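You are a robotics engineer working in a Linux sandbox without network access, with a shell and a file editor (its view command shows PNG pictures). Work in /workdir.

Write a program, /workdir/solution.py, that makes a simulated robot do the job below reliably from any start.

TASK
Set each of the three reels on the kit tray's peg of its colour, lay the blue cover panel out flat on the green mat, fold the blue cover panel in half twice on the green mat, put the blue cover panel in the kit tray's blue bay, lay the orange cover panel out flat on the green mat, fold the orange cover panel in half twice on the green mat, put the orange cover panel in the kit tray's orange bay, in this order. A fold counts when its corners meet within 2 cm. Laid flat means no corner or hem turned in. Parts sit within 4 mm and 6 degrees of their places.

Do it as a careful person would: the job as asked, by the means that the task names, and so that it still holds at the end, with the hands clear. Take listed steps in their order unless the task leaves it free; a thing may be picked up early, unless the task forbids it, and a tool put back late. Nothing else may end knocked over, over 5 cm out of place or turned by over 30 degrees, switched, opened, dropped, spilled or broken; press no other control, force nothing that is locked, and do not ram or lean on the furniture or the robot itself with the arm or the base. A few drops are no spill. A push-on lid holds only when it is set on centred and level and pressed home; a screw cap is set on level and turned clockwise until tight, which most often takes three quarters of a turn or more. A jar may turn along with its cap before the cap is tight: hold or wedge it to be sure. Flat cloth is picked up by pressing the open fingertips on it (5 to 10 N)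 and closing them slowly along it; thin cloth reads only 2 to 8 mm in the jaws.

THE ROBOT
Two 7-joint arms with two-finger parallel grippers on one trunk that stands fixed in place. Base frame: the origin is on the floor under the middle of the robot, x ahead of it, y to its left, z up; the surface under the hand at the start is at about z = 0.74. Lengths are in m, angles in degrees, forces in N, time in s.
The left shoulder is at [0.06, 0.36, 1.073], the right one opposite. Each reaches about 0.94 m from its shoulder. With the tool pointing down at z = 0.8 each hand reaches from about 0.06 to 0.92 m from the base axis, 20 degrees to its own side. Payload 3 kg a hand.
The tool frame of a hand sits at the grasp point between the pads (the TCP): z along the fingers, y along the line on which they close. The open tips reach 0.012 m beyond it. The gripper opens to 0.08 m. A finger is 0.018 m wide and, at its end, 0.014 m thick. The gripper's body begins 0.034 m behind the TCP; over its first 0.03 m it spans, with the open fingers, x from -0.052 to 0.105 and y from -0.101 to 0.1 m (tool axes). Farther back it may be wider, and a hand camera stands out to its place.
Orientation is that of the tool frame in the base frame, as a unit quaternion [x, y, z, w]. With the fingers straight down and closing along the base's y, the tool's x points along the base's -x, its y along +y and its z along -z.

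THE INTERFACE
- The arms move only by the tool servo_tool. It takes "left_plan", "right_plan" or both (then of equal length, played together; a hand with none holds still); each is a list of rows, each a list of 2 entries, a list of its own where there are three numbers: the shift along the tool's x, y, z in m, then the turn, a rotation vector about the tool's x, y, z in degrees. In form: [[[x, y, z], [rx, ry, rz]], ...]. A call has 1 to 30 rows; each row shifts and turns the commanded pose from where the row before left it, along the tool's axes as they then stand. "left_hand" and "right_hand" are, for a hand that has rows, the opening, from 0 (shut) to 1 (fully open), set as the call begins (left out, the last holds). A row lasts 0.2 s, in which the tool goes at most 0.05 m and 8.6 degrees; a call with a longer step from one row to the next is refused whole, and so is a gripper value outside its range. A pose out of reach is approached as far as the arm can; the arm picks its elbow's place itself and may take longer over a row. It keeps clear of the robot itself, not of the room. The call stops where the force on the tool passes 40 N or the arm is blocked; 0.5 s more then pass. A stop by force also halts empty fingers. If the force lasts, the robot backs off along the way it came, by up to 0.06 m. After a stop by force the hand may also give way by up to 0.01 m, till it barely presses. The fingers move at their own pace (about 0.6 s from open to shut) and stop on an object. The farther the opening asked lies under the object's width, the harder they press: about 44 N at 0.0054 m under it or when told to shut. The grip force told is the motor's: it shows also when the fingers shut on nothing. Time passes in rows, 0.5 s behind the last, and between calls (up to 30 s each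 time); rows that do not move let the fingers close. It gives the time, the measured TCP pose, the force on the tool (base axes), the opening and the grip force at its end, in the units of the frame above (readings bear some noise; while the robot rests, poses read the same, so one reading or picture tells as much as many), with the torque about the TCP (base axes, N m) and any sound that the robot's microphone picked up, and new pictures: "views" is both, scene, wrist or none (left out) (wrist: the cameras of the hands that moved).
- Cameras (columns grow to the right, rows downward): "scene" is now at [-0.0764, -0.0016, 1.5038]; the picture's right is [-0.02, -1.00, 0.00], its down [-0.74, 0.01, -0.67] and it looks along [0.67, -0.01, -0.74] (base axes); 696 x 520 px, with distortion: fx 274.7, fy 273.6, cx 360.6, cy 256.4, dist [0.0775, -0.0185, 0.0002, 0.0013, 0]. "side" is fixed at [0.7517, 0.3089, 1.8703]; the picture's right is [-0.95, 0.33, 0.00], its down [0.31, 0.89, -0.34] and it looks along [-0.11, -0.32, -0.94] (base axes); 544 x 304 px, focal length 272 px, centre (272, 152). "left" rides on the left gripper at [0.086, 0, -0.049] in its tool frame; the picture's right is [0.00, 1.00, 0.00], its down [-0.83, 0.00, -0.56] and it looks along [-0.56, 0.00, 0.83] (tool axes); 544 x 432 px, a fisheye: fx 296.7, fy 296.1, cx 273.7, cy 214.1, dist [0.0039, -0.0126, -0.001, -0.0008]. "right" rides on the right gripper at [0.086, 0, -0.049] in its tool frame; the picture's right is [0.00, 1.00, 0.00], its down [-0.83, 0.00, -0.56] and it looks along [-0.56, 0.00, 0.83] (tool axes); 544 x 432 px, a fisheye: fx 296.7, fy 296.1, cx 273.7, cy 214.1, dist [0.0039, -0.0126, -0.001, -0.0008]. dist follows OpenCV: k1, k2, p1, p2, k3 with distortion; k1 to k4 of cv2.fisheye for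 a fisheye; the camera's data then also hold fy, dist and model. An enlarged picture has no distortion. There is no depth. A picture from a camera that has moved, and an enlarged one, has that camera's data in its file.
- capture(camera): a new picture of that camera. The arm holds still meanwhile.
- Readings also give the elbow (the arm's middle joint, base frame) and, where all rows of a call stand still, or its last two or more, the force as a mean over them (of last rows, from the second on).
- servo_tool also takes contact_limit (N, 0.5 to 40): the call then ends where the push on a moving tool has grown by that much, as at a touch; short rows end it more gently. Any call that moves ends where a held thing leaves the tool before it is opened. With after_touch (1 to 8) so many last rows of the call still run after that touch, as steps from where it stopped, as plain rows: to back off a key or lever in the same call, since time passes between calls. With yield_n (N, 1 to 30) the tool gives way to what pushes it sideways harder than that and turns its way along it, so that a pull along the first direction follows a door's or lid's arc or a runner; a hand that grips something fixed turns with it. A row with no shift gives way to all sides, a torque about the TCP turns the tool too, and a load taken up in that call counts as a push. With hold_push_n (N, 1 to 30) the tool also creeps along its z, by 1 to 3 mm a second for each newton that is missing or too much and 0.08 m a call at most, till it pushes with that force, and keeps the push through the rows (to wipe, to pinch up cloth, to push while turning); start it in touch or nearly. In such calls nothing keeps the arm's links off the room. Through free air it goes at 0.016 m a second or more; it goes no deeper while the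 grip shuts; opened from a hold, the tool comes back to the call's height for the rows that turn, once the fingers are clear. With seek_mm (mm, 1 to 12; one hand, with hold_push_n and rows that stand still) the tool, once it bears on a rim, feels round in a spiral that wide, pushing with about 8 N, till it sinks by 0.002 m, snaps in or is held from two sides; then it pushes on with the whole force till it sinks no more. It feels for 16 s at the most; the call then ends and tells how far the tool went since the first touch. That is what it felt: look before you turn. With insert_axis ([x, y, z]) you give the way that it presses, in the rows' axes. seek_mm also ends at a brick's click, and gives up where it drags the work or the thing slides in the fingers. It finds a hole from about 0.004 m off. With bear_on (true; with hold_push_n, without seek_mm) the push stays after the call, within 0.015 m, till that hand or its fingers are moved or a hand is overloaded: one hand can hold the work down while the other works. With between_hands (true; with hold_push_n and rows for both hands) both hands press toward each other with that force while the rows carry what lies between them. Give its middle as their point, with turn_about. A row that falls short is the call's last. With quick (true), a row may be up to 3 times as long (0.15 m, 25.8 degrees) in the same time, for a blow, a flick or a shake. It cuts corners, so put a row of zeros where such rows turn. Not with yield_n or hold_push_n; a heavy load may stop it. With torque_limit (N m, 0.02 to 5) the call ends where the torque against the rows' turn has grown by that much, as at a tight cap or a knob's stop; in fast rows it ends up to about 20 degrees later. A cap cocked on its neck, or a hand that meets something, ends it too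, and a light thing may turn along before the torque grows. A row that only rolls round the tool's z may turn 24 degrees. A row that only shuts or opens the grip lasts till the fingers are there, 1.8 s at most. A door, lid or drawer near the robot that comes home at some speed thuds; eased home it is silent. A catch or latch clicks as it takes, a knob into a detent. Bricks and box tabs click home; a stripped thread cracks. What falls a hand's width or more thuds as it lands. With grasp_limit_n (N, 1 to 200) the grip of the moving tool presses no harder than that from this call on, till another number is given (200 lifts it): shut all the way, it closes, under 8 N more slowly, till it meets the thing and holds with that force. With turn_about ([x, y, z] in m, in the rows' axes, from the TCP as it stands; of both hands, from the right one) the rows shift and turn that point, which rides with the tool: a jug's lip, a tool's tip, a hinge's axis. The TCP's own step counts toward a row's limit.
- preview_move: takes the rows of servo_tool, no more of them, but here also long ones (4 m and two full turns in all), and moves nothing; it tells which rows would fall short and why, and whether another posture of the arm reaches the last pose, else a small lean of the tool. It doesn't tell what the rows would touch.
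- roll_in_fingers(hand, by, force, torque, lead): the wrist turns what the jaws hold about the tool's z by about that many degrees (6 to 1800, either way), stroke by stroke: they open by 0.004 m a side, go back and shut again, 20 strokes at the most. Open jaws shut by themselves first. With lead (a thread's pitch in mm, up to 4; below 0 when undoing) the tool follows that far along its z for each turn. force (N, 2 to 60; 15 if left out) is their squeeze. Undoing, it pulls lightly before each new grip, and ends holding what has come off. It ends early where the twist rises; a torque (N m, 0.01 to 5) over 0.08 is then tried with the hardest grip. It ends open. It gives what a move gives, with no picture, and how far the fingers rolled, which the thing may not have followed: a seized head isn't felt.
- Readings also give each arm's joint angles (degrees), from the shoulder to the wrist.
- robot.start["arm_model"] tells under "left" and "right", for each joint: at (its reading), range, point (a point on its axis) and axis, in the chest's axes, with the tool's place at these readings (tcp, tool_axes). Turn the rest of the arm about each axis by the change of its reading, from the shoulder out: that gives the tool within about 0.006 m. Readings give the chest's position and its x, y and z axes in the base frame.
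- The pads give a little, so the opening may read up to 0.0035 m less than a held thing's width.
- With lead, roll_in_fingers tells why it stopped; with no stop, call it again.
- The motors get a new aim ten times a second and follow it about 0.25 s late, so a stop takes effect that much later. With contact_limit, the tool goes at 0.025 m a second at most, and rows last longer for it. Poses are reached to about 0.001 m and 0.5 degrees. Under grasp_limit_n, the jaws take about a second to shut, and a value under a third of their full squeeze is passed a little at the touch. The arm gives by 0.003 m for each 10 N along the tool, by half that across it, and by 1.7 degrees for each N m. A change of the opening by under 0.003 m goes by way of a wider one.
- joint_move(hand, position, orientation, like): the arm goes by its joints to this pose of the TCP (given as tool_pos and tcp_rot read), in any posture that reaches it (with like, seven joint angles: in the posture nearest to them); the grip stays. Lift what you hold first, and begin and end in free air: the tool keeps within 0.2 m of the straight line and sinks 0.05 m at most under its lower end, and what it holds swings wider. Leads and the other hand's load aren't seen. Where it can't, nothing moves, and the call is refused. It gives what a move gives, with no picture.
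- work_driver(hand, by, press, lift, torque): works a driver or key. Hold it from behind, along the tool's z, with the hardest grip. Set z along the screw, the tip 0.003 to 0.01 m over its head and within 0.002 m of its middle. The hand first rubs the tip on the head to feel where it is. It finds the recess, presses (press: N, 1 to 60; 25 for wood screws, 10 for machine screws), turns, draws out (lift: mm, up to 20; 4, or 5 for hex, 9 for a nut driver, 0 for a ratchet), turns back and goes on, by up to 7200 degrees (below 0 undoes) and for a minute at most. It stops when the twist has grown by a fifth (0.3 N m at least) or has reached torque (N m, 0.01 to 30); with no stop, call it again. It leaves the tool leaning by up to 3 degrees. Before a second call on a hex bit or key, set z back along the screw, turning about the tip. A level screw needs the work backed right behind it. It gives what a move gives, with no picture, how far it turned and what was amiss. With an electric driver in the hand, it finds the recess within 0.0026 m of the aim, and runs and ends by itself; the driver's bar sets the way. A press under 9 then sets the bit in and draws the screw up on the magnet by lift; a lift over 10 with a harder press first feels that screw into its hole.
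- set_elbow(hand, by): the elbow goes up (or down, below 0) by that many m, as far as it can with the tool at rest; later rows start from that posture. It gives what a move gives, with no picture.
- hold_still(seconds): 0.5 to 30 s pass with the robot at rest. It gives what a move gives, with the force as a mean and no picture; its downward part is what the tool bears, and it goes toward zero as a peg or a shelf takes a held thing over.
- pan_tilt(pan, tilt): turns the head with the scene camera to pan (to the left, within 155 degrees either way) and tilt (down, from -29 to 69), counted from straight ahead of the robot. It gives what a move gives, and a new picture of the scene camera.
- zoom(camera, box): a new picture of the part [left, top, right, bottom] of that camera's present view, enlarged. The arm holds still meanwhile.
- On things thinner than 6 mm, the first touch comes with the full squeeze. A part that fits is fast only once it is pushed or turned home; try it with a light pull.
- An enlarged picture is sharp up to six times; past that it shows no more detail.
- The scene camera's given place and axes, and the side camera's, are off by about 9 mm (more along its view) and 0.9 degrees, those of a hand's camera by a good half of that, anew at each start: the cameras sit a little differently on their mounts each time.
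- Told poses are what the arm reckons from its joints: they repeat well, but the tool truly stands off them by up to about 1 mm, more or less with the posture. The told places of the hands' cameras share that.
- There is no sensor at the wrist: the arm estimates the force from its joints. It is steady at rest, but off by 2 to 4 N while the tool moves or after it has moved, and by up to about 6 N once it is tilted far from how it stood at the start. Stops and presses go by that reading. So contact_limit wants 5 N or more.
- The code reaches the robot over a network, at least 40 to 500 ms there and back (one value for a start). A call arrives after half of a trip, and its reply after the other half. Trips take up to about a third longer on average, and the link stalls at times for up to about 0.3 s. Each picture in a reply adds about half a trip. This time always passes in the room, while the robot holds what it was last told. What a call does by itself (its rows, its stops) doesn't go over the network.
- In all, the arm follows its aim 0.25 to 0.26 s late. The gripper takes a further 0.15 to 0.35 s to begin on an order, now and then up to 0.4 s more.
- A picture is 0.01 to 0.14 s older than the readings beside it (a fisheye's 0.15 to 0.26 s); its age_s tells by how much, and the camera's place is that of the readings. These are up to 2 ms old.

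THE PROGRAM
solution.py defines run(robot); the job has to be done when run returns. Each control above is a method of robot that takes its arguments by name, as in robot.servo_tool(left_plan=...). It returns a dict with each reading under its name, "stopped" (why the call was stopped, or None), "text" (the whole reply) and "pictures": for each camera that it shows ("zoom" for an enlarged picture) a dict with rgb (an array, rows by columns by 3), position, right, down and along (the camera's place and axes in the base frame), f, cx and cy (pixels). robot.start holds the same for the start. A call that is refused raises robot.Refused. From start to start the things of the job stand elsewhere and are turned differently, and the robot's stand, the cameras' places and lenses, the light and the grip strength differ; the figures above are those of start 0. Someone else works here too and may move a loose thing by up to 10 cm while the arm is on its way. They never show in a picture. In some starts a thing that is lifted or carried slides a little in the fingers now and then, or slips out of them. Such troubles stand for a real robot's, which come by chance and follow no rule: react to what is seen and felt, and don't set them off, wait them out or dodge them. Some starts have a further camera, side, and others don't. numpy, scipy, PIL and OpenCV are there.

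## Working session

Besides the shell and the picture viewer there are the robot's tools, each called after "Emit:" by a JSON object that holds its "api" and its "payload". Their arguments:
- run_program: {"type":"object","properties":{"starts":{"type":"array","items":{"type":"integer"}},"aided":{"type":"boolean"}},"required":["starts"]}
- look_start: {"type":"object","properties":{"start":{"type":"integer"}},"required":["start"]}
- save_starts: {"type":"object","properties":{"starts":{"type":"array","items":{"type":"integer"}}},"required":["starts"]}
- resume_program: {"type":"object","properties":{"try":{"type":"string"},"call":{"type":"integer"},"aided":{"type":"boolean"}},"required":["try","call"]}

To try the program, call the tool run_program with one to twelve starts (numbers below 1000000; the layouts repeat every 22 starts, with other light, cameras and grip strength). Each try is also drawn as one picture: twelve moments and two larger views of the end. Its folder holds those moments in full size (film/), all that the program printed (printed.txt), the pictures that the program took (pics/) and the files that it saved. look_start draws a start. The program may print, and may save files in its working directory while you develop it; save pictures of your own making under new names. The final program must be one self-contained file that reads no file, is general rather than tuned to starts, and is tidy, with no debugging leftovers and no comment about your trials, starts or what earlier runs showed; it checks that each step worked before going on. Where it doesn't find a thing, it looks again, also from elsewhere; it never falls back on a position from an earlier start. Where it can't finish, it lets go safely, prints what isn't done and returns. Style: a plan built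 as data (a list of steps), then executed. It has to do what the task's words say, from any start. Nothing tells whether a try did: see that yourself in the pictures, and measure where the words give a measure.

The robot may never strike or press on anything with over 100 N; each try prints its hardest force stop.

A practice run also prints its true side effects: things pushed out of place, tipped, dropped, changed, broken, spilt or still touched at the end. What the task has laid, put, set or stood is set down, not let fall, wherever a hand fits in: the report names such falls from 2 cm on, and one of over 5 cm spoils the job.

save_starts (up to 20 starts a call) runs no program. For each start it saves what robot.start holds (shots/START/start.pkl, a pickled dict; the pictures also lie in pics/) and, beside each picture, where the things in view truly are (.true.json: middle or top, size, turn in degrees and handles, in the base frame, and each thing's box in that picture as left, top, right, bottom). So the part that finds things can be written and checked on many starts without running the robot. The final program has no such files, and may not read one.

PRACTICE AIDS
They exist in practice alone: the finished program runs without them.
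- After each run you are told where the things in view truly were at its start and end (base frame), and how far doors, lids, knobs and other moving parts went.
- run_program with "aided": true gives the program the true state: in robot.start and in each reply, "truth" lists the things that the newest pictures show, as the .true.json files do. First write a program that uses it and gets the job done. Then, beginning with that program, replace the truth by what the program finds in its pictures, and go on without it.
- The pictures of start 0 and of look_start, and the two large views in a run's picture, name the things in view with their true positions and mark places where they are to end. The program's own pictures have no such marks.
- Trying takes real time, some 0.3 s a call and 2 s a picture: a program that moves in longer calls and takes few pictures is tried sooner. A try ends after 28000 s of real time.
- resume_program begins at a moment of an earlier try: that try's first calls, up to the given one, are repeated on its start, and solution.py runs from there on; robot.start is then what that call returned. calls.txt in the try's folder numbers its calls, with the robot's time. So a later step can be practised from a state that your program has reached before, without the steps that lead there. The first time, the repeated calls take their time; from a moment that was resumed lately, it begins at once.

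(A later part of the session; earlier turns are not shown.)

```bash
cd /workdir && cat src/g_cloth.py
```

```text
def see_panel(bench, colour, whole_table=True, hint=0.0):
    """The panel's outline by the head camera: anywhere left of the tray, or more exactly on the mat."""
    low, high = (bench.mat - (0.25, 0.24), bench.table[1]) if whole_table else (bench.mat - 0.22, bench.mat + 0.22)
    sheet = find_sheet(bench.eyes.head(low, high), colour, low, high, hint)
    if sheet is None:
        raise Trouble(f'the {colour} panel is not to be seen')
    return sheet


def see_from_above(bench, colour, xy, hint):
    """The outline of a folded panel, free of the error that its thickness causes in a slanting view."""
    yaw = wrap(hint + 90, easy_yaw('right', xy), 180)
    xy = SHOULDER['right'] + unit(xy - SHOULDER['right']) * min(reach('right', xy), 0.7)
    sheet = find_sheet(bench.eyes.above('right', xy, 0.28, yaw), colour, xy - 0.24, xy + 0.24, hint, MAT_Z + 0.003)
    if sheet is None:
        raise Trouble(f'the {colour} panel is not to be seen')
    return sheet


def sink(arms, depths, rows):
    return arms.play({hand: np.linspace(arms.at(hand), raised(arms.at(hand), -depth), rows + 1) for hand, depth in depths.items()}, rest=2)


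def press(arms, touches, jaws, force):
    """Sets the open fingertips down in the poses where they just touch, and loads them with that force."""
    arms.move({hand: [raised(q, 0.05), raised(q, 0.02)] for hand, q in touches.items()}, jaws=jaws)
    for _ in range(6):
        arms.move({hand: [raised(q, 0.007), raised(q, 0.002)] for hand, q in touches.items()})
        stopped = sink(arms, {hand: arms.at(hand)[2] - q[2] + force * GIVE for hand, q in touches.items()}, 5)
        for _ in range(2):
            if not stopped and any(abs(arms.push(hand) - force) > 2.8 for hand in touches):
                stopped = sink(arms, {hand: np.clip((force - arms.push(hand)) * GIVE, -0.001, 0.002) for hand in touches}, 2)
        if not stopped:
            return
    raise Trouble('the fingertips do not come to rest on the cloth')


def slide(bench, sheet, goal, turn, beyond=0.0):
    """Presses two fingertips on a flat panel, as far ahead as can be, and draws it along. Tells whether there was a way."""
    arms, shift, things = bench.arms, goal - sheet.middle, bench.obstacles()
    ahead = heading(shift)
    follow = lambda xy: np.array([sheet.middle + s * shift + turned(xy - sheet.middle, s * turn) for s in np.linspace(0, 1, 9)])
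    options = []
    for x, y, yaw in itertools.product(np.arange(-0.15, 0.151, 0.01), np.arange(-0.15, 0.151, 0.01), (0, 90)):
        spot = sheet.middle + turned((x, y), sheet.yaw)
        off = turned(spot - sheet.middle, -ahead) - (min(0.17, 0.06 + 2 * length(shift)), 0)
        options.append((length(off * (1, 2)) + 0.03 * abs(towards(sheet.yaw + yaw + 90) @ towards(ahead)), spot, sheet.yaw + yaw))
    best = (np.inf, None, None)
    for cost, spot, yaw in sorted(options, key=lambda option: option[0]):
        if cost > best[0]:
            break
        tips = [spot + side * 0.047 * towards(yaw + 90) for side in (1, -1)]
        tracks = np.concatenate([follow(tip) for tip in tips])
        level = bench.on_mat(tracks)
        if (level.min() < 0.011 and level.max() > -0.011 or tracks[:, 0].min() < max(beyond, bench.table[0, 0] + 0.02)
                or min(map(sheet.inside, tips)) < 0.015):
            continue
        for hand, half in itertools.product(HANDS, (0, 180)):
            way = [pose(xy, bench.floor(tips[0]) + TIP + LAYER, yaw + half + turn * i / 8) for i, xy in enumerate(follow(spot))]
            reaches = [reach(hand, q) for q in way]
            outward = level.min() > 0 and reaches[-1] > reaches[0]
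            extra = max(0, 0.56 - min(reaches)) * (3 if outward else 0.3) + twist(hand, way[4]) / 1e4
            if (cost + extra < best[0] and max(reaches) < REACH and max(twist(hand, q) for q in way) < 140
                    and min(clearance(q, things) for q in way) > 0.008):
                best = cost + extra, hand, way
    _, hand, way = best
    if hand is None:
        return False
    arms.alone(hand, pose(way[0], 0.86, way[0][3]), jaws=0.08, elbows_out=True)
    press(arms, {hand: way[0]}, 0.08, 6)
    arms.glide({hand: [pose(way[-1], arms.at(hand)[2], way[-1][3])]}, step=0.012, turn=3, hold_push_n=7)
    arms.park([hand])
    return True


def bring(bench, sheet, goal, turn=None, beyond=0.0):
    """Slides the panel to that place, or as much of the way as the hands can. Unless a turn is given, it ends square to the mat."""
    if turn is None:
        turn = wrap(-sheet.yaw + 90 * (sheet.size[0] > sheet.size[1]), 0, 180)
    if not any(slide(bench, sheet, sheet.middle + share * (goal - sheet.middle), share * turn, beyond) for share in (1, 0.7, 0.4)):
        raise Trouble('there is no way to slide the panel')


def pinch(bench, touches, jaws=0.055, force=8):
    """Gathers a pleat of one layer between the fingertips."""
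    arms = bench.arms
    press(arms, touches, jaws, force)
    bench.picked.update(touches)
    arms.wait(touches, 1, jaws=0, grasp_limit_n=1.5 * force)
    arms.wait(touches, 2, jaws=0, grasp_limit_n=200)
    if not all(0.0008 < arms.width(hand) < 0.016 for hand in touches):
        raise Trouble('the fingers did not get hold of the cloth')


def draw_onto_mat(bench, sheet):
    """Turns up the middle of the edge that lies along the mat, and draws the panel over the mat's rim by it."""
    arms = bench.arms
    edge = sheet.edge(sheet.middle, -90)
    hand = 'right' if reach('right', edge) < REACH else 'left'
    hold = Hold(edge, sheet.yaw + 90, sheet.yaw, 0, TABLE_Z)
    peel(bench, {hand: hold}, PEEL_SINGLE, 0.044)
    end = Hold(bench.mat - (0, PANEL[1] / 2 + 0.006), 90, 0, 0)
    arms.go(hand, hold.pose(0.024, 0.016), hold.pose(-0.07, 0.016), step=0.01)
    arms.go(hand, end.pose(0.07, 0.015), end.pose(0.02, 0.006, 10), step=0.02)
    arms.wait([hand], 1, jaws=0.008)
    bench.picked.clear()
    arms.go(hand, end.pose(0.012, 0.010, 5), end.pose(-0.003, 0.02), step=0.008, jaws=0.035)
    arms.park()


def set_aside(bench, colour):
    """Slides a panel off the other one and away, but for a corner that stays on the mat and later leads it back over the rim."""
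    for _ in range(3):
        sheet = see_panel(bench, colour)
        if (sheet.rim - bench.mat)[:, 0].min() > 0.127:
            return
        turn = np.clip(sheet.yaw, -12, -6) - sheet.yaw
        bring(bench, sheet, bench.mat + (0.141, 0.155) + turned(sheet.middle - sheet.corners[0], turn), turn, bench.mat[0] + 0.10)


def lay_flat(bench, colour):
    """Draws the panel from its place on the table onto the mat, till it lies there open and square.
    Its leading edge would tuck under at the mat's rim unless a part of it is on the mat already."""
    mat = bench.mat
    bench.arms.park()
    if colour == 'blue':
        set_aside(bench, 'orange')
    for _ in range(10):
        sheet = see_panel(bench, colour)
        x, y = sheet.middle - mat
        leading = sheet.rim[sheet.local(sheet.rim)[:, 1] < sheet.local(sheet.corners[:2])[:, 1].max() + 0.008] - mat
        lag = leading[np.abs(leading[:, 0]) < MAT_HALF[0], 1].max(initial=0) - MAT_HALF[1]
        if bench.on_mat(sheet.rim).min() > -0.016:
            if not see_panel(bench, colour, whole_table=False).is_flat():
                raise Trouble(f'the {colour} panel does not lie open')
            return
        if bench.on_mat(sheet.rim).max() < 0:
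            if abs(x) < 0.03 and bench.on_mat(sheet.rim).max() < -0.016:
                draw_onto_mat(bench, sheet)
            else:
                bring(bench, sheet, mat + (0, 0.405))
        elif lag > -0.002:
            bring(bench, sheet, sheet.middle - (np.clip(x, -0.02, 0.02), lag + 0.035), 0)
        elif abs(x - PANEL_AT[0]) < 0.04 and y < 0.335:
            bring(bench, sheet, mat + PANEL_AT)
        else:
            bring(bench, sheet, mat + (PANEL_AT[0] - 0.008, min(y, 0.315)))
    raise Trouble(f'the {colour} panel does not come onto the mat')


def fold_once(bench, colour):
    """Lifts the panel by both ends of its middle line and lays it down doubled: the crease to the right,
    and the near hem, with both its layers, a little over the table's edge."""
    arms = bench.arms
    arms.park()
    sheet = see_panel(bench, colour, whole_table=False)
    if sheet.area < 0.93 * PANEL.prod():
        raise Trouble(f'the {colour} panel does not lie open')
    recess = sheet.local(sheet.corners[[0, 3]])[:, 0] - sheet.local(sheet.edge(sheet.middle, sheet.yaw + 180))[0]
    aims = np.array([-0.001, 0.001]) - 0.001 * np.sign(recess.mean())
    near, far = (sheet.edge(sheet.middle + aim * towards(sheet.yaw + 90), sheet.yaw + way) - TUNE['inset'] * towards(sheet.yaw + way)
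                 for way, aim in zip((180, 0), aims))
    middle, half, line = (near + far) / 2, length(far - near) / 2, heading(far - near)

    def hands(xy, z, yaw):
        return {hand: pose(xy - SIDE[hand] * half * towards(yaw), z, yaw + 180, SIDE[hand] * TUNE['pitch']) for hand in HANDS}

    arms.travel(hands(middle, 0.87, line), jaws=TUNE['jaws'], elbows_out=True)
    pinch(bench, hands(middle, MAT_Z + LAYER + tip_height(TUNE['pitch']), line), TUNE['jaws'])
    slant = float(np.clip(heading((PANEL[1] / 2, recess.max() + 0.002)), 0, 6))
    end = np.array([bench.table[0, 0] - TUNE['over'] + TUNE['inset'] + half, bench.handy - PANEL[1] / 4])
    stages = [hands(middle, 0.80, line)] + [hands(end + y * towards(slant + 90), z, slant) for y, z in
                                            ((0.07, 0.915), (0.21, 0.92), (0.17, 0.885), (0.04, 0.78), (0, 0.765))]
    arms.move({hand: [stage[hand] for stage in stages] for hand in HANDS}, step=0.025)
    bench.let_go(HANDS, jaws=0.06)
    arms.park()
    bench.cloth = see_from_above(bench, colour, end + (0, PANEL[1] / 4), 0)
    if not 0.45 < bench.cloth.area / PANEL.prod() < 0.56:
        raise Trouble('the first fold is poor')


def peel(bench, holds, way, jaws):
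    """One finger of each hand pushes the edge up and over, with all its layers; then the other finger shuts on it."""
    arms = bench.arms
    poses = lambda spot, gap: {hand: hold.pose(*spot, gap) for hand, hold in holds.items()}
    touches = poses(way[0], jaws)
    arms.park([hand for hand in HANDS if hand not in holds])
    arms.travel({hand: raised(q, 0.11) for hand, q in touches.items()}, jaws=jaws, elbows_out=True)
    press(arms, touches, jaws, 4)
    sunk = {hand: arms.at(hand)[2] - q[2] for hand, q in touches.items()}
    for spot in way[1:]:
        arms.glide({hand: [raised(q, sunk[hand] * (spot[1] == 0))] for hand, q in poses(spot, jaws).items()}, step=0.004, turn=4)
    shut_on(bench, holds, way[-1], jaws)


def shut_on(bench, holds, spot, jaws):
    """The inner finger of each hand shuts on the outer one, which stays where it is."""
    arms = bench.arms
    poses = lambda gap: {hand: hold.pose(*spot, gap) for hand, hold in holds.items()}
    bench.picked.update(poses(0))
    for gap in jaws * np.array([0.75, 0.5, 0.25, 0]):
        arms.play({hand: [poses(gap + jaws / 4)[hand], q] for hand, q in poses(gap).items()}, rest=1, jaws=gap, grasp_limit_n=200)
    arms.wait(holds, 2, jaws=0)
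    if not all(0.0008 < arms.width(hand) < 0.008 for hand in holds):
        raise Trouble('the fingers did not get hold of the cloth')


def take_hem(bench, holds, overhangs):
    """One finger of each hand goes under the hem that hangs over the table's edge and lifts it into the jaws."""
    arms, lean, deep = bench.arms, TUNE['lean'], TUNE['deep']
    ways = {}
    for hand, hold in holds.items():
        touch = min(-0.004, (deep - 0.003) * math.tan(math.radians(lean)) - overhangs[hand])
        spots = [(touch - 0.016, 0.03), (touch - 0.016, -deep), (touch, -deep), (min(-0.004, touch + 0.005), -0.010),
                 (-0.003, -0.002), (TUNE['clamp'] / 2 - 0.001, 0.005), (TUNE['clamp'], 0.010)]
        ways[hand] = [hold.pose(*spot, lean, 0.08) for spot in spots]
    arms.travel({hand: raised(hold.pose(0.03, 0.10, 10, 0.08), 0, (0, 0.05 * SIDE[hand])) for hand, hold in holds.items()},
                jaws=0.08, elbows_out=True)
    arms.move({hand: way[:2] for hand, way in ways.items()}, step=0.025, rest=1)
    arms.move({hand: way[2:] for hand, way in ways.items()}, step=0.005, rest=1)
    shut_on(bench, holds, (TUNE['clamp'], 0.010, lean), 0.08)


def fold_again(bench, colour):
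    """Takes the doubled panel's near hem in both hands and lays it over onto the far one."""
    arms, sheet, rim = bench.arms, bench.cloth, bench.table[0, 0]
    far, near = sheet.corners[2:]
    along = unit(far - near)
    holds = side_by_side(np.array([rim, near[1] - 0.021 - SPAN / 2]), 0, TABLE_Z)
    hems = {hand: sheet.edge(hold.edge + (0.05, 0), 180) for hand, hold in holds.items()}
    take_hem(bench, holds, {hand: rim - hem[0] for hand, hem in hems.items()})
    ends = {}
    for hand, hem in hems.items():
        mirrored = ((near + far - 2 * hem) @ along) * along
        across = sheet.edge(hem + 0.2 * along, heading(along)) - hem
        ends[hand] = (mirrored + across) / 2 - (2 * (rim - hem[0]) + TUNE['end']) * along

    def both(*stages, **options):
        arms.move({hand: [hold.pose(share * ends[hand][0] + ahead, up, lean, aside=ends[hand][1] * min(1, share + ahead / 0.25))
                          for share, ahead, up, lean in stages] for hand, hold in holds.items()}, rest=1, **options)

    for stages in ([(0, 0.030, 0.040, 15), (0, 0.082, 0.090, 5)], [(0.5, 0, 0.126, 0)], [(1, -0.078, 0.084, -5)], [(1, -0.025, 0.036, -12)],
                   [(1, -0.008, 0.017, -16), (1, 0, 0.010, -18)]):
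        both(*stages, step=TUNE['step'])
    both((1, 0, 0.010, -18), jaws=0.008)
    both((1, 0.004, 0.014, -12), (1, 0.018, 0.027, -5), step=0.008, jaws=0.035)
    bench.picked.clear()
    both((1, 0.018, 0.06, 0), (0.5, 0, 0.13, 0))
    bench.cloth = see_from_above(bench, colour, far + turned((-0.07, -0.085), sheet.yaw), 0)
    if not 0.21 < bench.cloth.area / PANEL.prod() < 0.3:
        raise Trouble('the second fold is poor')


def scoop(bench, at):
    """One fingertip of each hand pins the folded panel behind its crease; the other rolls the crease up against it."""
    arms, gaps = bench.arms, np.linspace(TUNE['depth'] + 0.008, 0.010, 9)
    touches = {hand: at(hand, 0, 0.003, gaps[0]) for hand in HANDS}
    arms.travel({hand: raised(q, 0.11, (0, 0.05 * SIDE[hand])) for hand, q in touches.items()}, jaws=gaps[0])
    press(arms, touches, gaps[0], TUNE['pin'])
    bench.picked.update(touches)
    sunk = {hand: arms.at(hand)[2] - q[2] + 0.003 for hand, q in touches.items()}
    for wide, gap in zip(gaps[:-1], gaps[1:]):
        arms.play({hand: [at(hand, 0, sunk[hand], wide), at(hand, 0, sunk[hand], gap)] for hand in HANDS}, jaws=gap, grasp_limit_n=200)
    arms.wait(HANDS, 4, jaws=0, grasp_limit_n=TUNE['limit'])
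    if not all(0.0012 < arms.width(hand) < 0.02 for hand in HANDS):
        raise Trouble('the fingers did not get hold of the cloth')


def stow(bench, colour):
    """Takes the folded panel by its second crease in both hands and trails it across its bay, from the pegs outward."""
    arms, hang = bench.arms, PACKET - TUNE['depth']
    packet = see_from_above(bench, colour, bench.cloth.middle, 0)
    left, right = (packet.edge(packet.middle + side * SPAN / 2 * towards(packet.yaw + 90), packet.yaw + 180) for side in (1, -1))
    pick, drop = (lambda hand, along, up, jaws=0.010, holds=holds: holds[hand].pose(TUNE['depth'] + along - jaws, up, 0, jaws) for holds in
                  (side_by_side((left + right) / 2, heading(left - right) - 90), bay_holds(bench, bench.tray, colour)))

    def both(at, *spots, **options):
        arms.move({hand: [at(hand, *spot) for spot in spots] for hand in HANDS}, **options)

    arms.park(['right'])
    scoop(bench, pick)
    both(pick, (0.01, 0.03), (0.5 * hang, 0.85 * hang), (0.7 * hang, hang + 0.05), (0.7 * hang, hang + 0.11), step=0.025)
    both(drop, (hang - 0.015, hang + 0.11), step=0.025, rest=2)
    both(drop, (hang - 0.015, hang + 0.045), (hang + 0.012, hang + 0.03), (hang, hang + 0.008), (hang - 0.04, hang - 0.02),
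         (0.03, 0.04), (0, 0.008), step=0.018, rest=1)
    both(drop, (0, 0.008, 0.018), jaws=0.018)
    bench.picked.clear()
    both(drop, (0, 0.010, 0.028), jaws=0.028, grasp_limit_n=200)
    both(drop, (0, 0.04, 0.028), step=0.01)
    bench.cloth = see_from_above(bench, colour, bench.tray.place((0, BAY_AT[colour])), bench.tray.yaw + 90)
```

```bash
cd /workdir && cat src/c_find.py src/d_bench.py src/e_reels.py
```

```text
class Tray:
    """The tray's pose. Its x runs along the pegs, its y from the blue bay to the orange one."""

    def __init__(self, middle, yaw):
        self.middle, self.yaw = np.asarray(middle, float), yaw

    def place(self, points):
        return self.middle + turned(points, self.yaw)

    def local(self, xy):
        return turned(np.asarray(xy) - self.middle, -self.yaw)

    def peg(self, colour):
        return self.place((PEG_AT[colour], 0))

    def corners(self):
        return self.place(TRAY_HALF * SQUARE)

    def walls(self):
        corners = self.corners()
        return np.concatenate([np.linspace(a, b, 20, endpoint=False) for a, b in zip(corners, np.roll(corners, 1, 0))])

    def apart(self, other):
        return np.linalg.norm(self.corners() - other.corners(), axis=1).max()

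    def gap(self, xy):
        """How far outside the tray's walls a point is."""
        return (np.abs(self.local(xy)) - TRAY_HALF).max(-1)


def bay_marks(view, low, high, rise, grain):
    """The thin blue and orange lines that a view shows, as masks of a chart of the bays' floor."""
    chart = Chart(view, low, high, BAY_Z + rise, grain)
    masks = {colour: chart.mask(colour) for colour in BAY_AT}
    return chart, {colour: mask & ~cv2.dilate(chart.opened(mask, 0.016), chart.disc(0.008)) for colour, mask in masks.items()}


def search_tray(view, low, high):
    """A rough pose: where the two coloured frames on the bays' floor match best."""
    chart, masks = bay_marks(view, low, high, 0, 0.002)
    masks = {colour: cv2.resize(mask.astype(np.float32), None, fx=1 / 3, fy=1 / 3, interpolation=cv2.INTER_AREA)
             for colour, mask in masks.items()}
    best = (-1, None)
    for yaw in range(0, 360, 3):
        match = 0
        for colour, mask in masks.items():
            frame = np.zeros((81, 81), np.float32)
            corners = turned(BAY_MARK_HALF * SQUARE + (0, BAY_AT[colour]), yaw) / 0.006 + 40
            cv2.polylines(frame, [np.int32(np.round(corners))], True, 1)
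            match = match + np.sqrt(np.abs(cv2.filter2D(mask, -1, cv2.blur(frame, (2, 2)), borderType=cv2.BORDER_CONSTANT)))
        _, most, _, spot = cv2.minMaxLoc(match)
        if most > best[0]:
            best = most, Tray(chart.low + 0.006 * np.array(spot), yaw)
    return best[1]


def fit_tray(view, near, rise):
    """The exact pose close to a rough one, or None if the frames are not there."""
    chart, masks = bay_marks(view, near.middle - 0.24, near.middle + 0.24, rise, 0.001)
    xy = np.concatenate([chart.xy[mask > 0][::5] for mask in masks.values()])
    bays = np.concatenate([np.tile((0, BAY_AT[colour]), (len(chart.xy[mask > 0][::5]), 1)) for colour, mask in masks.items()])
    beyond = lambda guess: np.abs(Tray(guess[:2], guess[2]).local(xy) - bays) - BAY_MARK_HALF
    guess = np.array([*near.middle, near.yaw])
    for band in (0.02, 0.008, 0.005):
        close = np.abs(beyond(guess).max(1)) < band
        sides = beyond(guess)[close].argmax(1)
        if min(np.sum(sides == 0), np.sum(sides == 1)) < 120:
            return None
        guess = least_squares(lambda g: beyond(g)[close].max(1), guess, loss='soft_l1', f_scale=0.003, x_scale=[1, 1, 400]).x
    off = np.abs(beyond(guess).max(1))
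    return Tray(guess[:2], guess[2]) if np.sum(off < 0.005) > 0.85 * np.sum(off < 0.015) else None


def reel_shows(view, colour, xy, foot):
    """Whether an upright reel's white top and, unless seen from right above, its coloured side are at that place."""
    radius, height = REELS[colour]
    top = view.colours(at_height(xy + ring(0.66 * radius, 24)[None], foot + height))
    white = top.min(-1)
    if white.min() < 0.55 * np.percentile(top.max(-1), 75) or white.min() < 45:
        return False
    sight = view.place - (*xy, foot + height)
    if np.hypot(*sight[:2]) < 0.55 * sight[2]:
        return True
    facing = xy + np.array([0.92 * radius * towards(heading(sight) + a) for a in (-25, 0, 25)])
    side = view.colours(np.stack([at_height(facing, foot + share * height) for share in (0.3, 0.45, 0.6)]))
    return tinted(side, colour).mean() > 0.65


def find_reel(view, colour, low, high, foot):
    """The middle of an upright reel, by the dark bore in its white top, or None."""
    chart = Chart(view, np.asarray(low) - 0.02, np.asarray(high) + 0.02, foot + REELS[colour][1], 0.001)
    white = cv2.GaussianBlur(chart.rgb.min(-1), (0, 0), 1.5)
    around = np.min([np.roll(white, np.int32(np.round(step)), (0, 1)) for step in ring(11)], 0)
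    depth = ((around - white) / (around + 20))[20:-20, 20:-20]
    peaks = np.argwhere((depth > 0.2) & (depth == cv2.dilate(depth, chart.disc(0.02))))
    for row, column in sorted(peaks + 20, key=lambda p: -depth[p[0] - 20, p[1] - 20]):
        patch = np.s_[row - 9:row + 10, column - 9:column + 10]
        dark = np.clip(0.7 * around[row, column] + 0.3 * white[row, column] - white[patch], 0, None) * chart.disc(0.018)
        xy = np.average(chart.xy[patch].reshape(-1, 2), 0, np.minimum(dark, 0.5 * dark.max()).ravel())
        if reel_shows(view, colour, xy, foot):
            return xy
    return None


class Sheet:
    """The outline of a panel, flat or folded, taken as a four-cornered thing turned about as hinted."""

    def __init__(self, rim, hint=0.0):
        self.rim = rim
        self.area = cv2.contourArea(np.float32(rim))
        yaw = wrap(cv2.minAreaRect(np.float32(rim))[2], hint, 90)
        self.corners = rim[np.argmax(turned(rim, -yaw) @ SQUARE.T, 0)]
        self.middle = self.corners.mean(0)
        self.yaw = heading(self.corners[[1, 2]].sum(0) - self.corners[[0, 3]].sum(0))
        self.size = np.ptp(self.local(rim), axis=0)

    def local(self, xy):
        return turned(np.asarray(xy) - self.middle, -self.yaw)

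    def inside(self, xy):
        """How far within the outline a point is."""
        return cv2.pointPolygonTest(np.float32(self.rim), tuple(map(float, xy)), True)

    def edge(self, start, direction):
        """Where a line from a point within leaves the outline."""
        local = turned(self.rim - start, -direction)
        return start + local[np.abs(local[:, 1]) < 0.004, 0].max() * towards(direction)

    def is_flat(self):
        """Spread to its full size, with all four corners out."""
        diagonals = np.linalg.norm(self.corners[:2] - self.corners[2:], axis=1)
        return (self.area > 0.965 * PANEL.prod() and diagonals.sum() > 2 * length(PANEL) - 0.014
                and self.size.prod() < 1.2 * PANEL.prod())


def find_sheet(view, colour, low, high, hint=0.0, z=MAT_Z + LAYER):
    """The largest patch of that colour, or None if it is too small to be a panel."""
    chart = Chart(view, low, high, z, 0.001)
    mask = chart.closed(chart.mask(colour), 0.004)
    rims = chart.outlines(mask & cv2.dilate(chart.opened(mask, 0.014), chart.disc(0.010)))
    return Sheet(rims[0], hint) if rims and cv2.contourArea(np.float32(rims[0])) > 0.008 else None


class Bench:
    """The robot at the table, and what it knows of the things there."""

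    def __init__(self, robot):
        self.arms = Arms(robot)
        self.eyes = Eyes(self.arms)
        self.mat = self.table = self.wall = self.handy = self.tray = self.tray_home = None
        self.reels = {}  # colour: where it stands on the table
        self.mounted = set()
        self.cloth = None  # the outline of the panel in work, as last seen
        self.picked = {}  # hand: the pose in which it took what it holds
        self.looks = 0

    def find_mat(self):
        if self.looks:
            self.eyes.wide = self.arms.call('pan_tilt', pan=8 * (-1) ** self.looks, tilt=48)['pictures']['scene']
        self.looks += 1
        self.mat = self.eyes.calibrate(rise=0.03 * (self.looks - 1))
        self.table = self.mat + TABLE_FROM_MAT
        self.wall = at_height(np.linspace(self.table[0], (self.table[1, 0], self.table[0, 1]), 24) - (0, 0.015), 0.9)
        self.handy = np.clip(-0.02, self.mat[1] - 0.10, self.mat[1] + 0.10)  # the y on the mat where both arms work best
        self.arms.middle = self.mat[1]

    def on_mat(self, xy):
        """How far within the mat's edge a point is."""
        return (MAT_HALF - np.abs(np.asarray(xy)[..., :2] - self.mat)).min(-1)

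    def floor(self, xy):
        return MAT_Z if self.on_mat(xy) > 0 else TABLE_Z

    def rise(self, tray):
        """By how much the mat lifts the tray."""
        return (MAT_Z - TABLE_Z) * min(1.0, 3 * np.mean(self.on_mat(tray.walls()) > 0))

    def overview(self):
        """Looks over the whole table and finds the tray."""
        self.arms.park()
        view = self.eyes.head(*self.table)
        if not (self.track_tray(view, 0.3) if self.tray else None):
            self.tray = search_tray(view, *self.table)
            if not self.track_tray(view, 0.3):
                raise Trouble('the tray is not to be seen')
        self.tray_home = self.tray_home or self.tray
        return view

    def track_tray(self, view, within=0.04):
        """Renews the tray's pose: by its two thread reels once they are on, as panels will hide the frames."""
        rise, tray = self.rise(self.tray), None
        if {'blue', 'orange'} <= self.mounted:
            blue, orange = (find_reel(view, colour, self.tray.peg(colour) - within, self.tray.peg(colour) + within, STRIP_Z + rise)
                            for colour in ('blue', 'orange'))
            if blue is not None and orange is not None and abs(length(orange - blue) - 2 * PEG_AT['orange']) < 0.008:
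                tray = Tray((blue + orange) / 2, heading(orange - blue))
        tray = tray or fit_tray(view, self.tray, rise)
        self.tray = tray or self.tray
        return tray is not None

    def obstacles(self, without=None, tray=None):
        """The highest points of what stands on the table, and the room's wall at its right end."""
        tray = tray or self.tray
        points = [at_height(tray.walls(), STRIP_Z + 0.002), self.wall]
        for colour, (radius, height) in REELS.items():
            points.append(at_height(tray.peg(colour) + ring(radius if colour in self.mounted else 0.004), PEG_Z + 0.008))
            if colour in self.reels and colour != without:
                points.append(at_height(self.reels[colour] + ring(radius), MAT_Z + height))
        return np.concatenate(points)

    def let_go(self, hands, jaws=0.08, z=0.86):
        self.arms.wait(hands, 1, jaws=jaws)
        self.picked = {hand: q for hand, q in self.picked.items() if hand not in hands}
        self.arms.lift(hands, z)

    def recover(self):
        """After trouble: sets down what is still held where it was taken, and clears the hands."""
        held = {hand: q for hand, q in self.picked.items() if self.arms.width(hand) > 0.0008}
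        if held:
            heights = {hand: max(self.arms.at(hand)[2] - q[2], 0.006) for hand, q in held.items()}
            self.arms.glide({hand: [raised(q, heights[hand]), raised(q, 0.012)] for hand, q in held.items()}, step=0.025)
            self.arms.glide({hand: [raised(q, 0.001)] for hand, q in held.items()}, contact_limit=6)
        for hand in HANDS:
            if hand in self.picked or self.arms.at(hand)[2] < 0.85:
                self.let_go([hand], jaws=self.arms.width(hand) + 0.02)


def spot_reels(bench):
    """Looks the table over for the reels that are not on their pegs yet."""
    view = bench.overview()
    bench.reels = {}
    for colour in REELS.keys() - bench.mounted:
        xy = find_reel(view, colour, *bench.table, TABLE_Z + 0.001)
        if xy is not None:
            bench.reels[colour] = xy


def grip_depth(colour):
    return 0.16 * REELS[colour][1]


def take_reel(bench, hand, colour, grip):
    """Hovers, finds the reel anew with the hand's camera and shuts the jaws round its top."""
    arms, (radius, height) = bench.arms, REELS[colour]
    back = -attitude(grip).apply((0, 0, 1))[:2]
    arms.alone(hand, raised(grip, 0.105, 0.08 * back), jaws=0.08)
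    xy = find_reel(bench.eyes.camera(hand), colour, grip[:2] - 0.025, grip[:2] + 0.025, bench.floor(grip))
    if xy is None:
        raise Trouble(f'the {colour} reel is no longer where it was')
    grip = pose(xy, *grip[2:])
    arms.go(hand, raised(grip, 0.032, 0.02 * back))
    if arms.feel(hand, grip):
        raise Trouble(f'the hand met something on its way to the {colour} reel')
    arms.wait([hand], 3, jaws=0, grasp_limit_n=200)
    if abs(arms.width(hand) - 2 * radius) > 0.005:
        raise Trouble(f'the jaws missed the {colour} reel')
    bench.picked[hand] = arms.at(hand)
    return arms.at(hand)


def free_spot(bench, colour, fits):
    """A place for a reel, clear of everything else, near where it is now and within the right hand's easy reach."""
    view = bench.eyes.head(*bench.table)
    chart = Chart(view, *bench.table, MAT_Z, 0.01)
    cloth = cv2.dilate(chart.opened(chart.mask('blue') | chart.mask('orange'), 0.08), chart.disc(0.10))
    things = bench.obstacles(without=colour)[:, :2]
    spots = chart.xy[6:-6, 6:-6][cloth[6:-6, 6:-6] == 0]
    for xy in sorted(spots, key=lambda xy: length(xy - bench.reels[colour]) + 10 * max(0, reach('right', xy) - REACH + 0.02)):
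        if (0.4 < reach('right', xy) < reach('right', bench.reels[colour]) - 0.02 and abs(bench.on_mat(xy)) > 0.032
                and bench.tray.gap(xy) > 0 and np.linalg.norm(things - xy, axis=1).min() > 0.07 and fits(xy)):
            return xy
    raise Trouble('there is no free place on the table')


def fetch_reel(bench, colour):
    """Brings a far reel nearer, with the fingers stretched out toward it."""
    arms, xy, height = bench.arms, bench.reels[colour], REELS[colour][1]
    hand = 'right' if reach('right', xy) < max(0.86, reach('left', xy)) else 'left'
    out = heading(xy - SHOULDER[hand])
    pitch = float(np.interp(reach(hand, xy), [REACH, 0.83, 0.87], [10, 25, 38]))
    things = bench.obstacles(without=colour)
    grip = max((pose(xy, bench.floor(xy) + height - 0.011, out + 180 + aside, pitch) for aside in (0, -12, 12, -24, 24)),
               key=lambda q: min(clearance(q, things), 0.012) - (twist(hand, q) > 150))
    spot = free_spot(bench, colour, lambda to: reach(hand, to) < max(REACH, reach(hand, xy) - 0.01)
                     and clearance(pose(to, *grip[2:]), things) > 0.008)
    grip = take_reel(bench, hand, colour, grip)
    down = pose(spot, grip[2] + bench.floor(spot) - bench.floor(grip), *grip[3:])
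    direct = all(np.linalg.norm(things[:, :2] - q[:2], axis=1).min() > 0.06 and clearance(raised(q, 0.012), things) > 0.01
                 for q in np.linspace(grip, down, 12))
    over = 0.015 if direct else 0.09
    arms.go(hand, raised(grip, over, -0.015 * towards(out)), raised(down, over), raised(down, 0.012), step=0.03)
    arms.feel(hand, raised(down, -0.001))
    bench.let_go([hand])
    bench.reels[colour] = spot


def mount_reel(bench, colour):
    """Takes an upright reel from above and lowers it over its peg."""
    arms, xy, height = bench.arms, bench.reels[colour], REELS[colour][1]
    below = height - grip_depth(colour)
    yaw = wrap(bench.tray.yaw, easy_yaw('right', bench.tray.middle), 180)
    things = bench.obstacles(without=colour)
    grip = max((pose(xy, bench.floor(xy) + below, easy_yaw('right', xy) + turn) for turn in range(-135, 136, 15)),
               key=lambda q: min(clearance(q, things), 0.02) - 1e-5 * abs(q[3] - yaw))
    grip = take_reel(bench, 'right', colour, grip)
    above = lambda gap: pose(bench.tray.peg(colour), PEG_Z + below + gap, yaw)
    arms.go('right', pose(grip, PEG_Z + below + 0.035, grip[3]), above(0.06), step=0.035)
    if not bench.track_tray(bench.eyes.camera('right')):
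        raise Trouble('the tray is no longer where it was')
    arms.go('right', above(0.018))
    seated = above(STRIP_Z - PEG_Z - 0.004)
    for spiral in (6, 10, None):
        arms.feel('right', pose(arms.at('right'), *seated[2:]))
        if arms.at('right')[2] < seated[2] + 0.024:
            break
        if not spiral:
            arms.go('right', above(0.04))
            raise Trouble(f'the {colour} reel does not go over its peg')
        arms.wait(['right'], 3, hold_push_n=8, seek_mm=spiral)
    bench.let_go(['right'], z=0.90)
    view = bench.eyes.camera('right')
    bench.track_tray(view)
    if not reel_shows(view, colour, bench.tray.peg(colour), STRIP_Z + bench.rise(bench.tray)):
        raise Trouble(f'the {colour} reel does not sit on its peg')
    bench.mounted.add(colour)
    del bench.reels[colour]


def set_reel(bench):
    """Sets the nearest of the loose reels on its peg."""
    spot_reels(bench)
    if not bench.reels:
        raise Trouble('no reel is to be seen on the table')
    colour = min(bench.reels, key=lambda c: reach('right', bench.reels[c]))
    while reach('right', bench.reels[colour]) > REACH:
        fetch_reel(bench, colour)
    mount_reel(bench, colour)
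```

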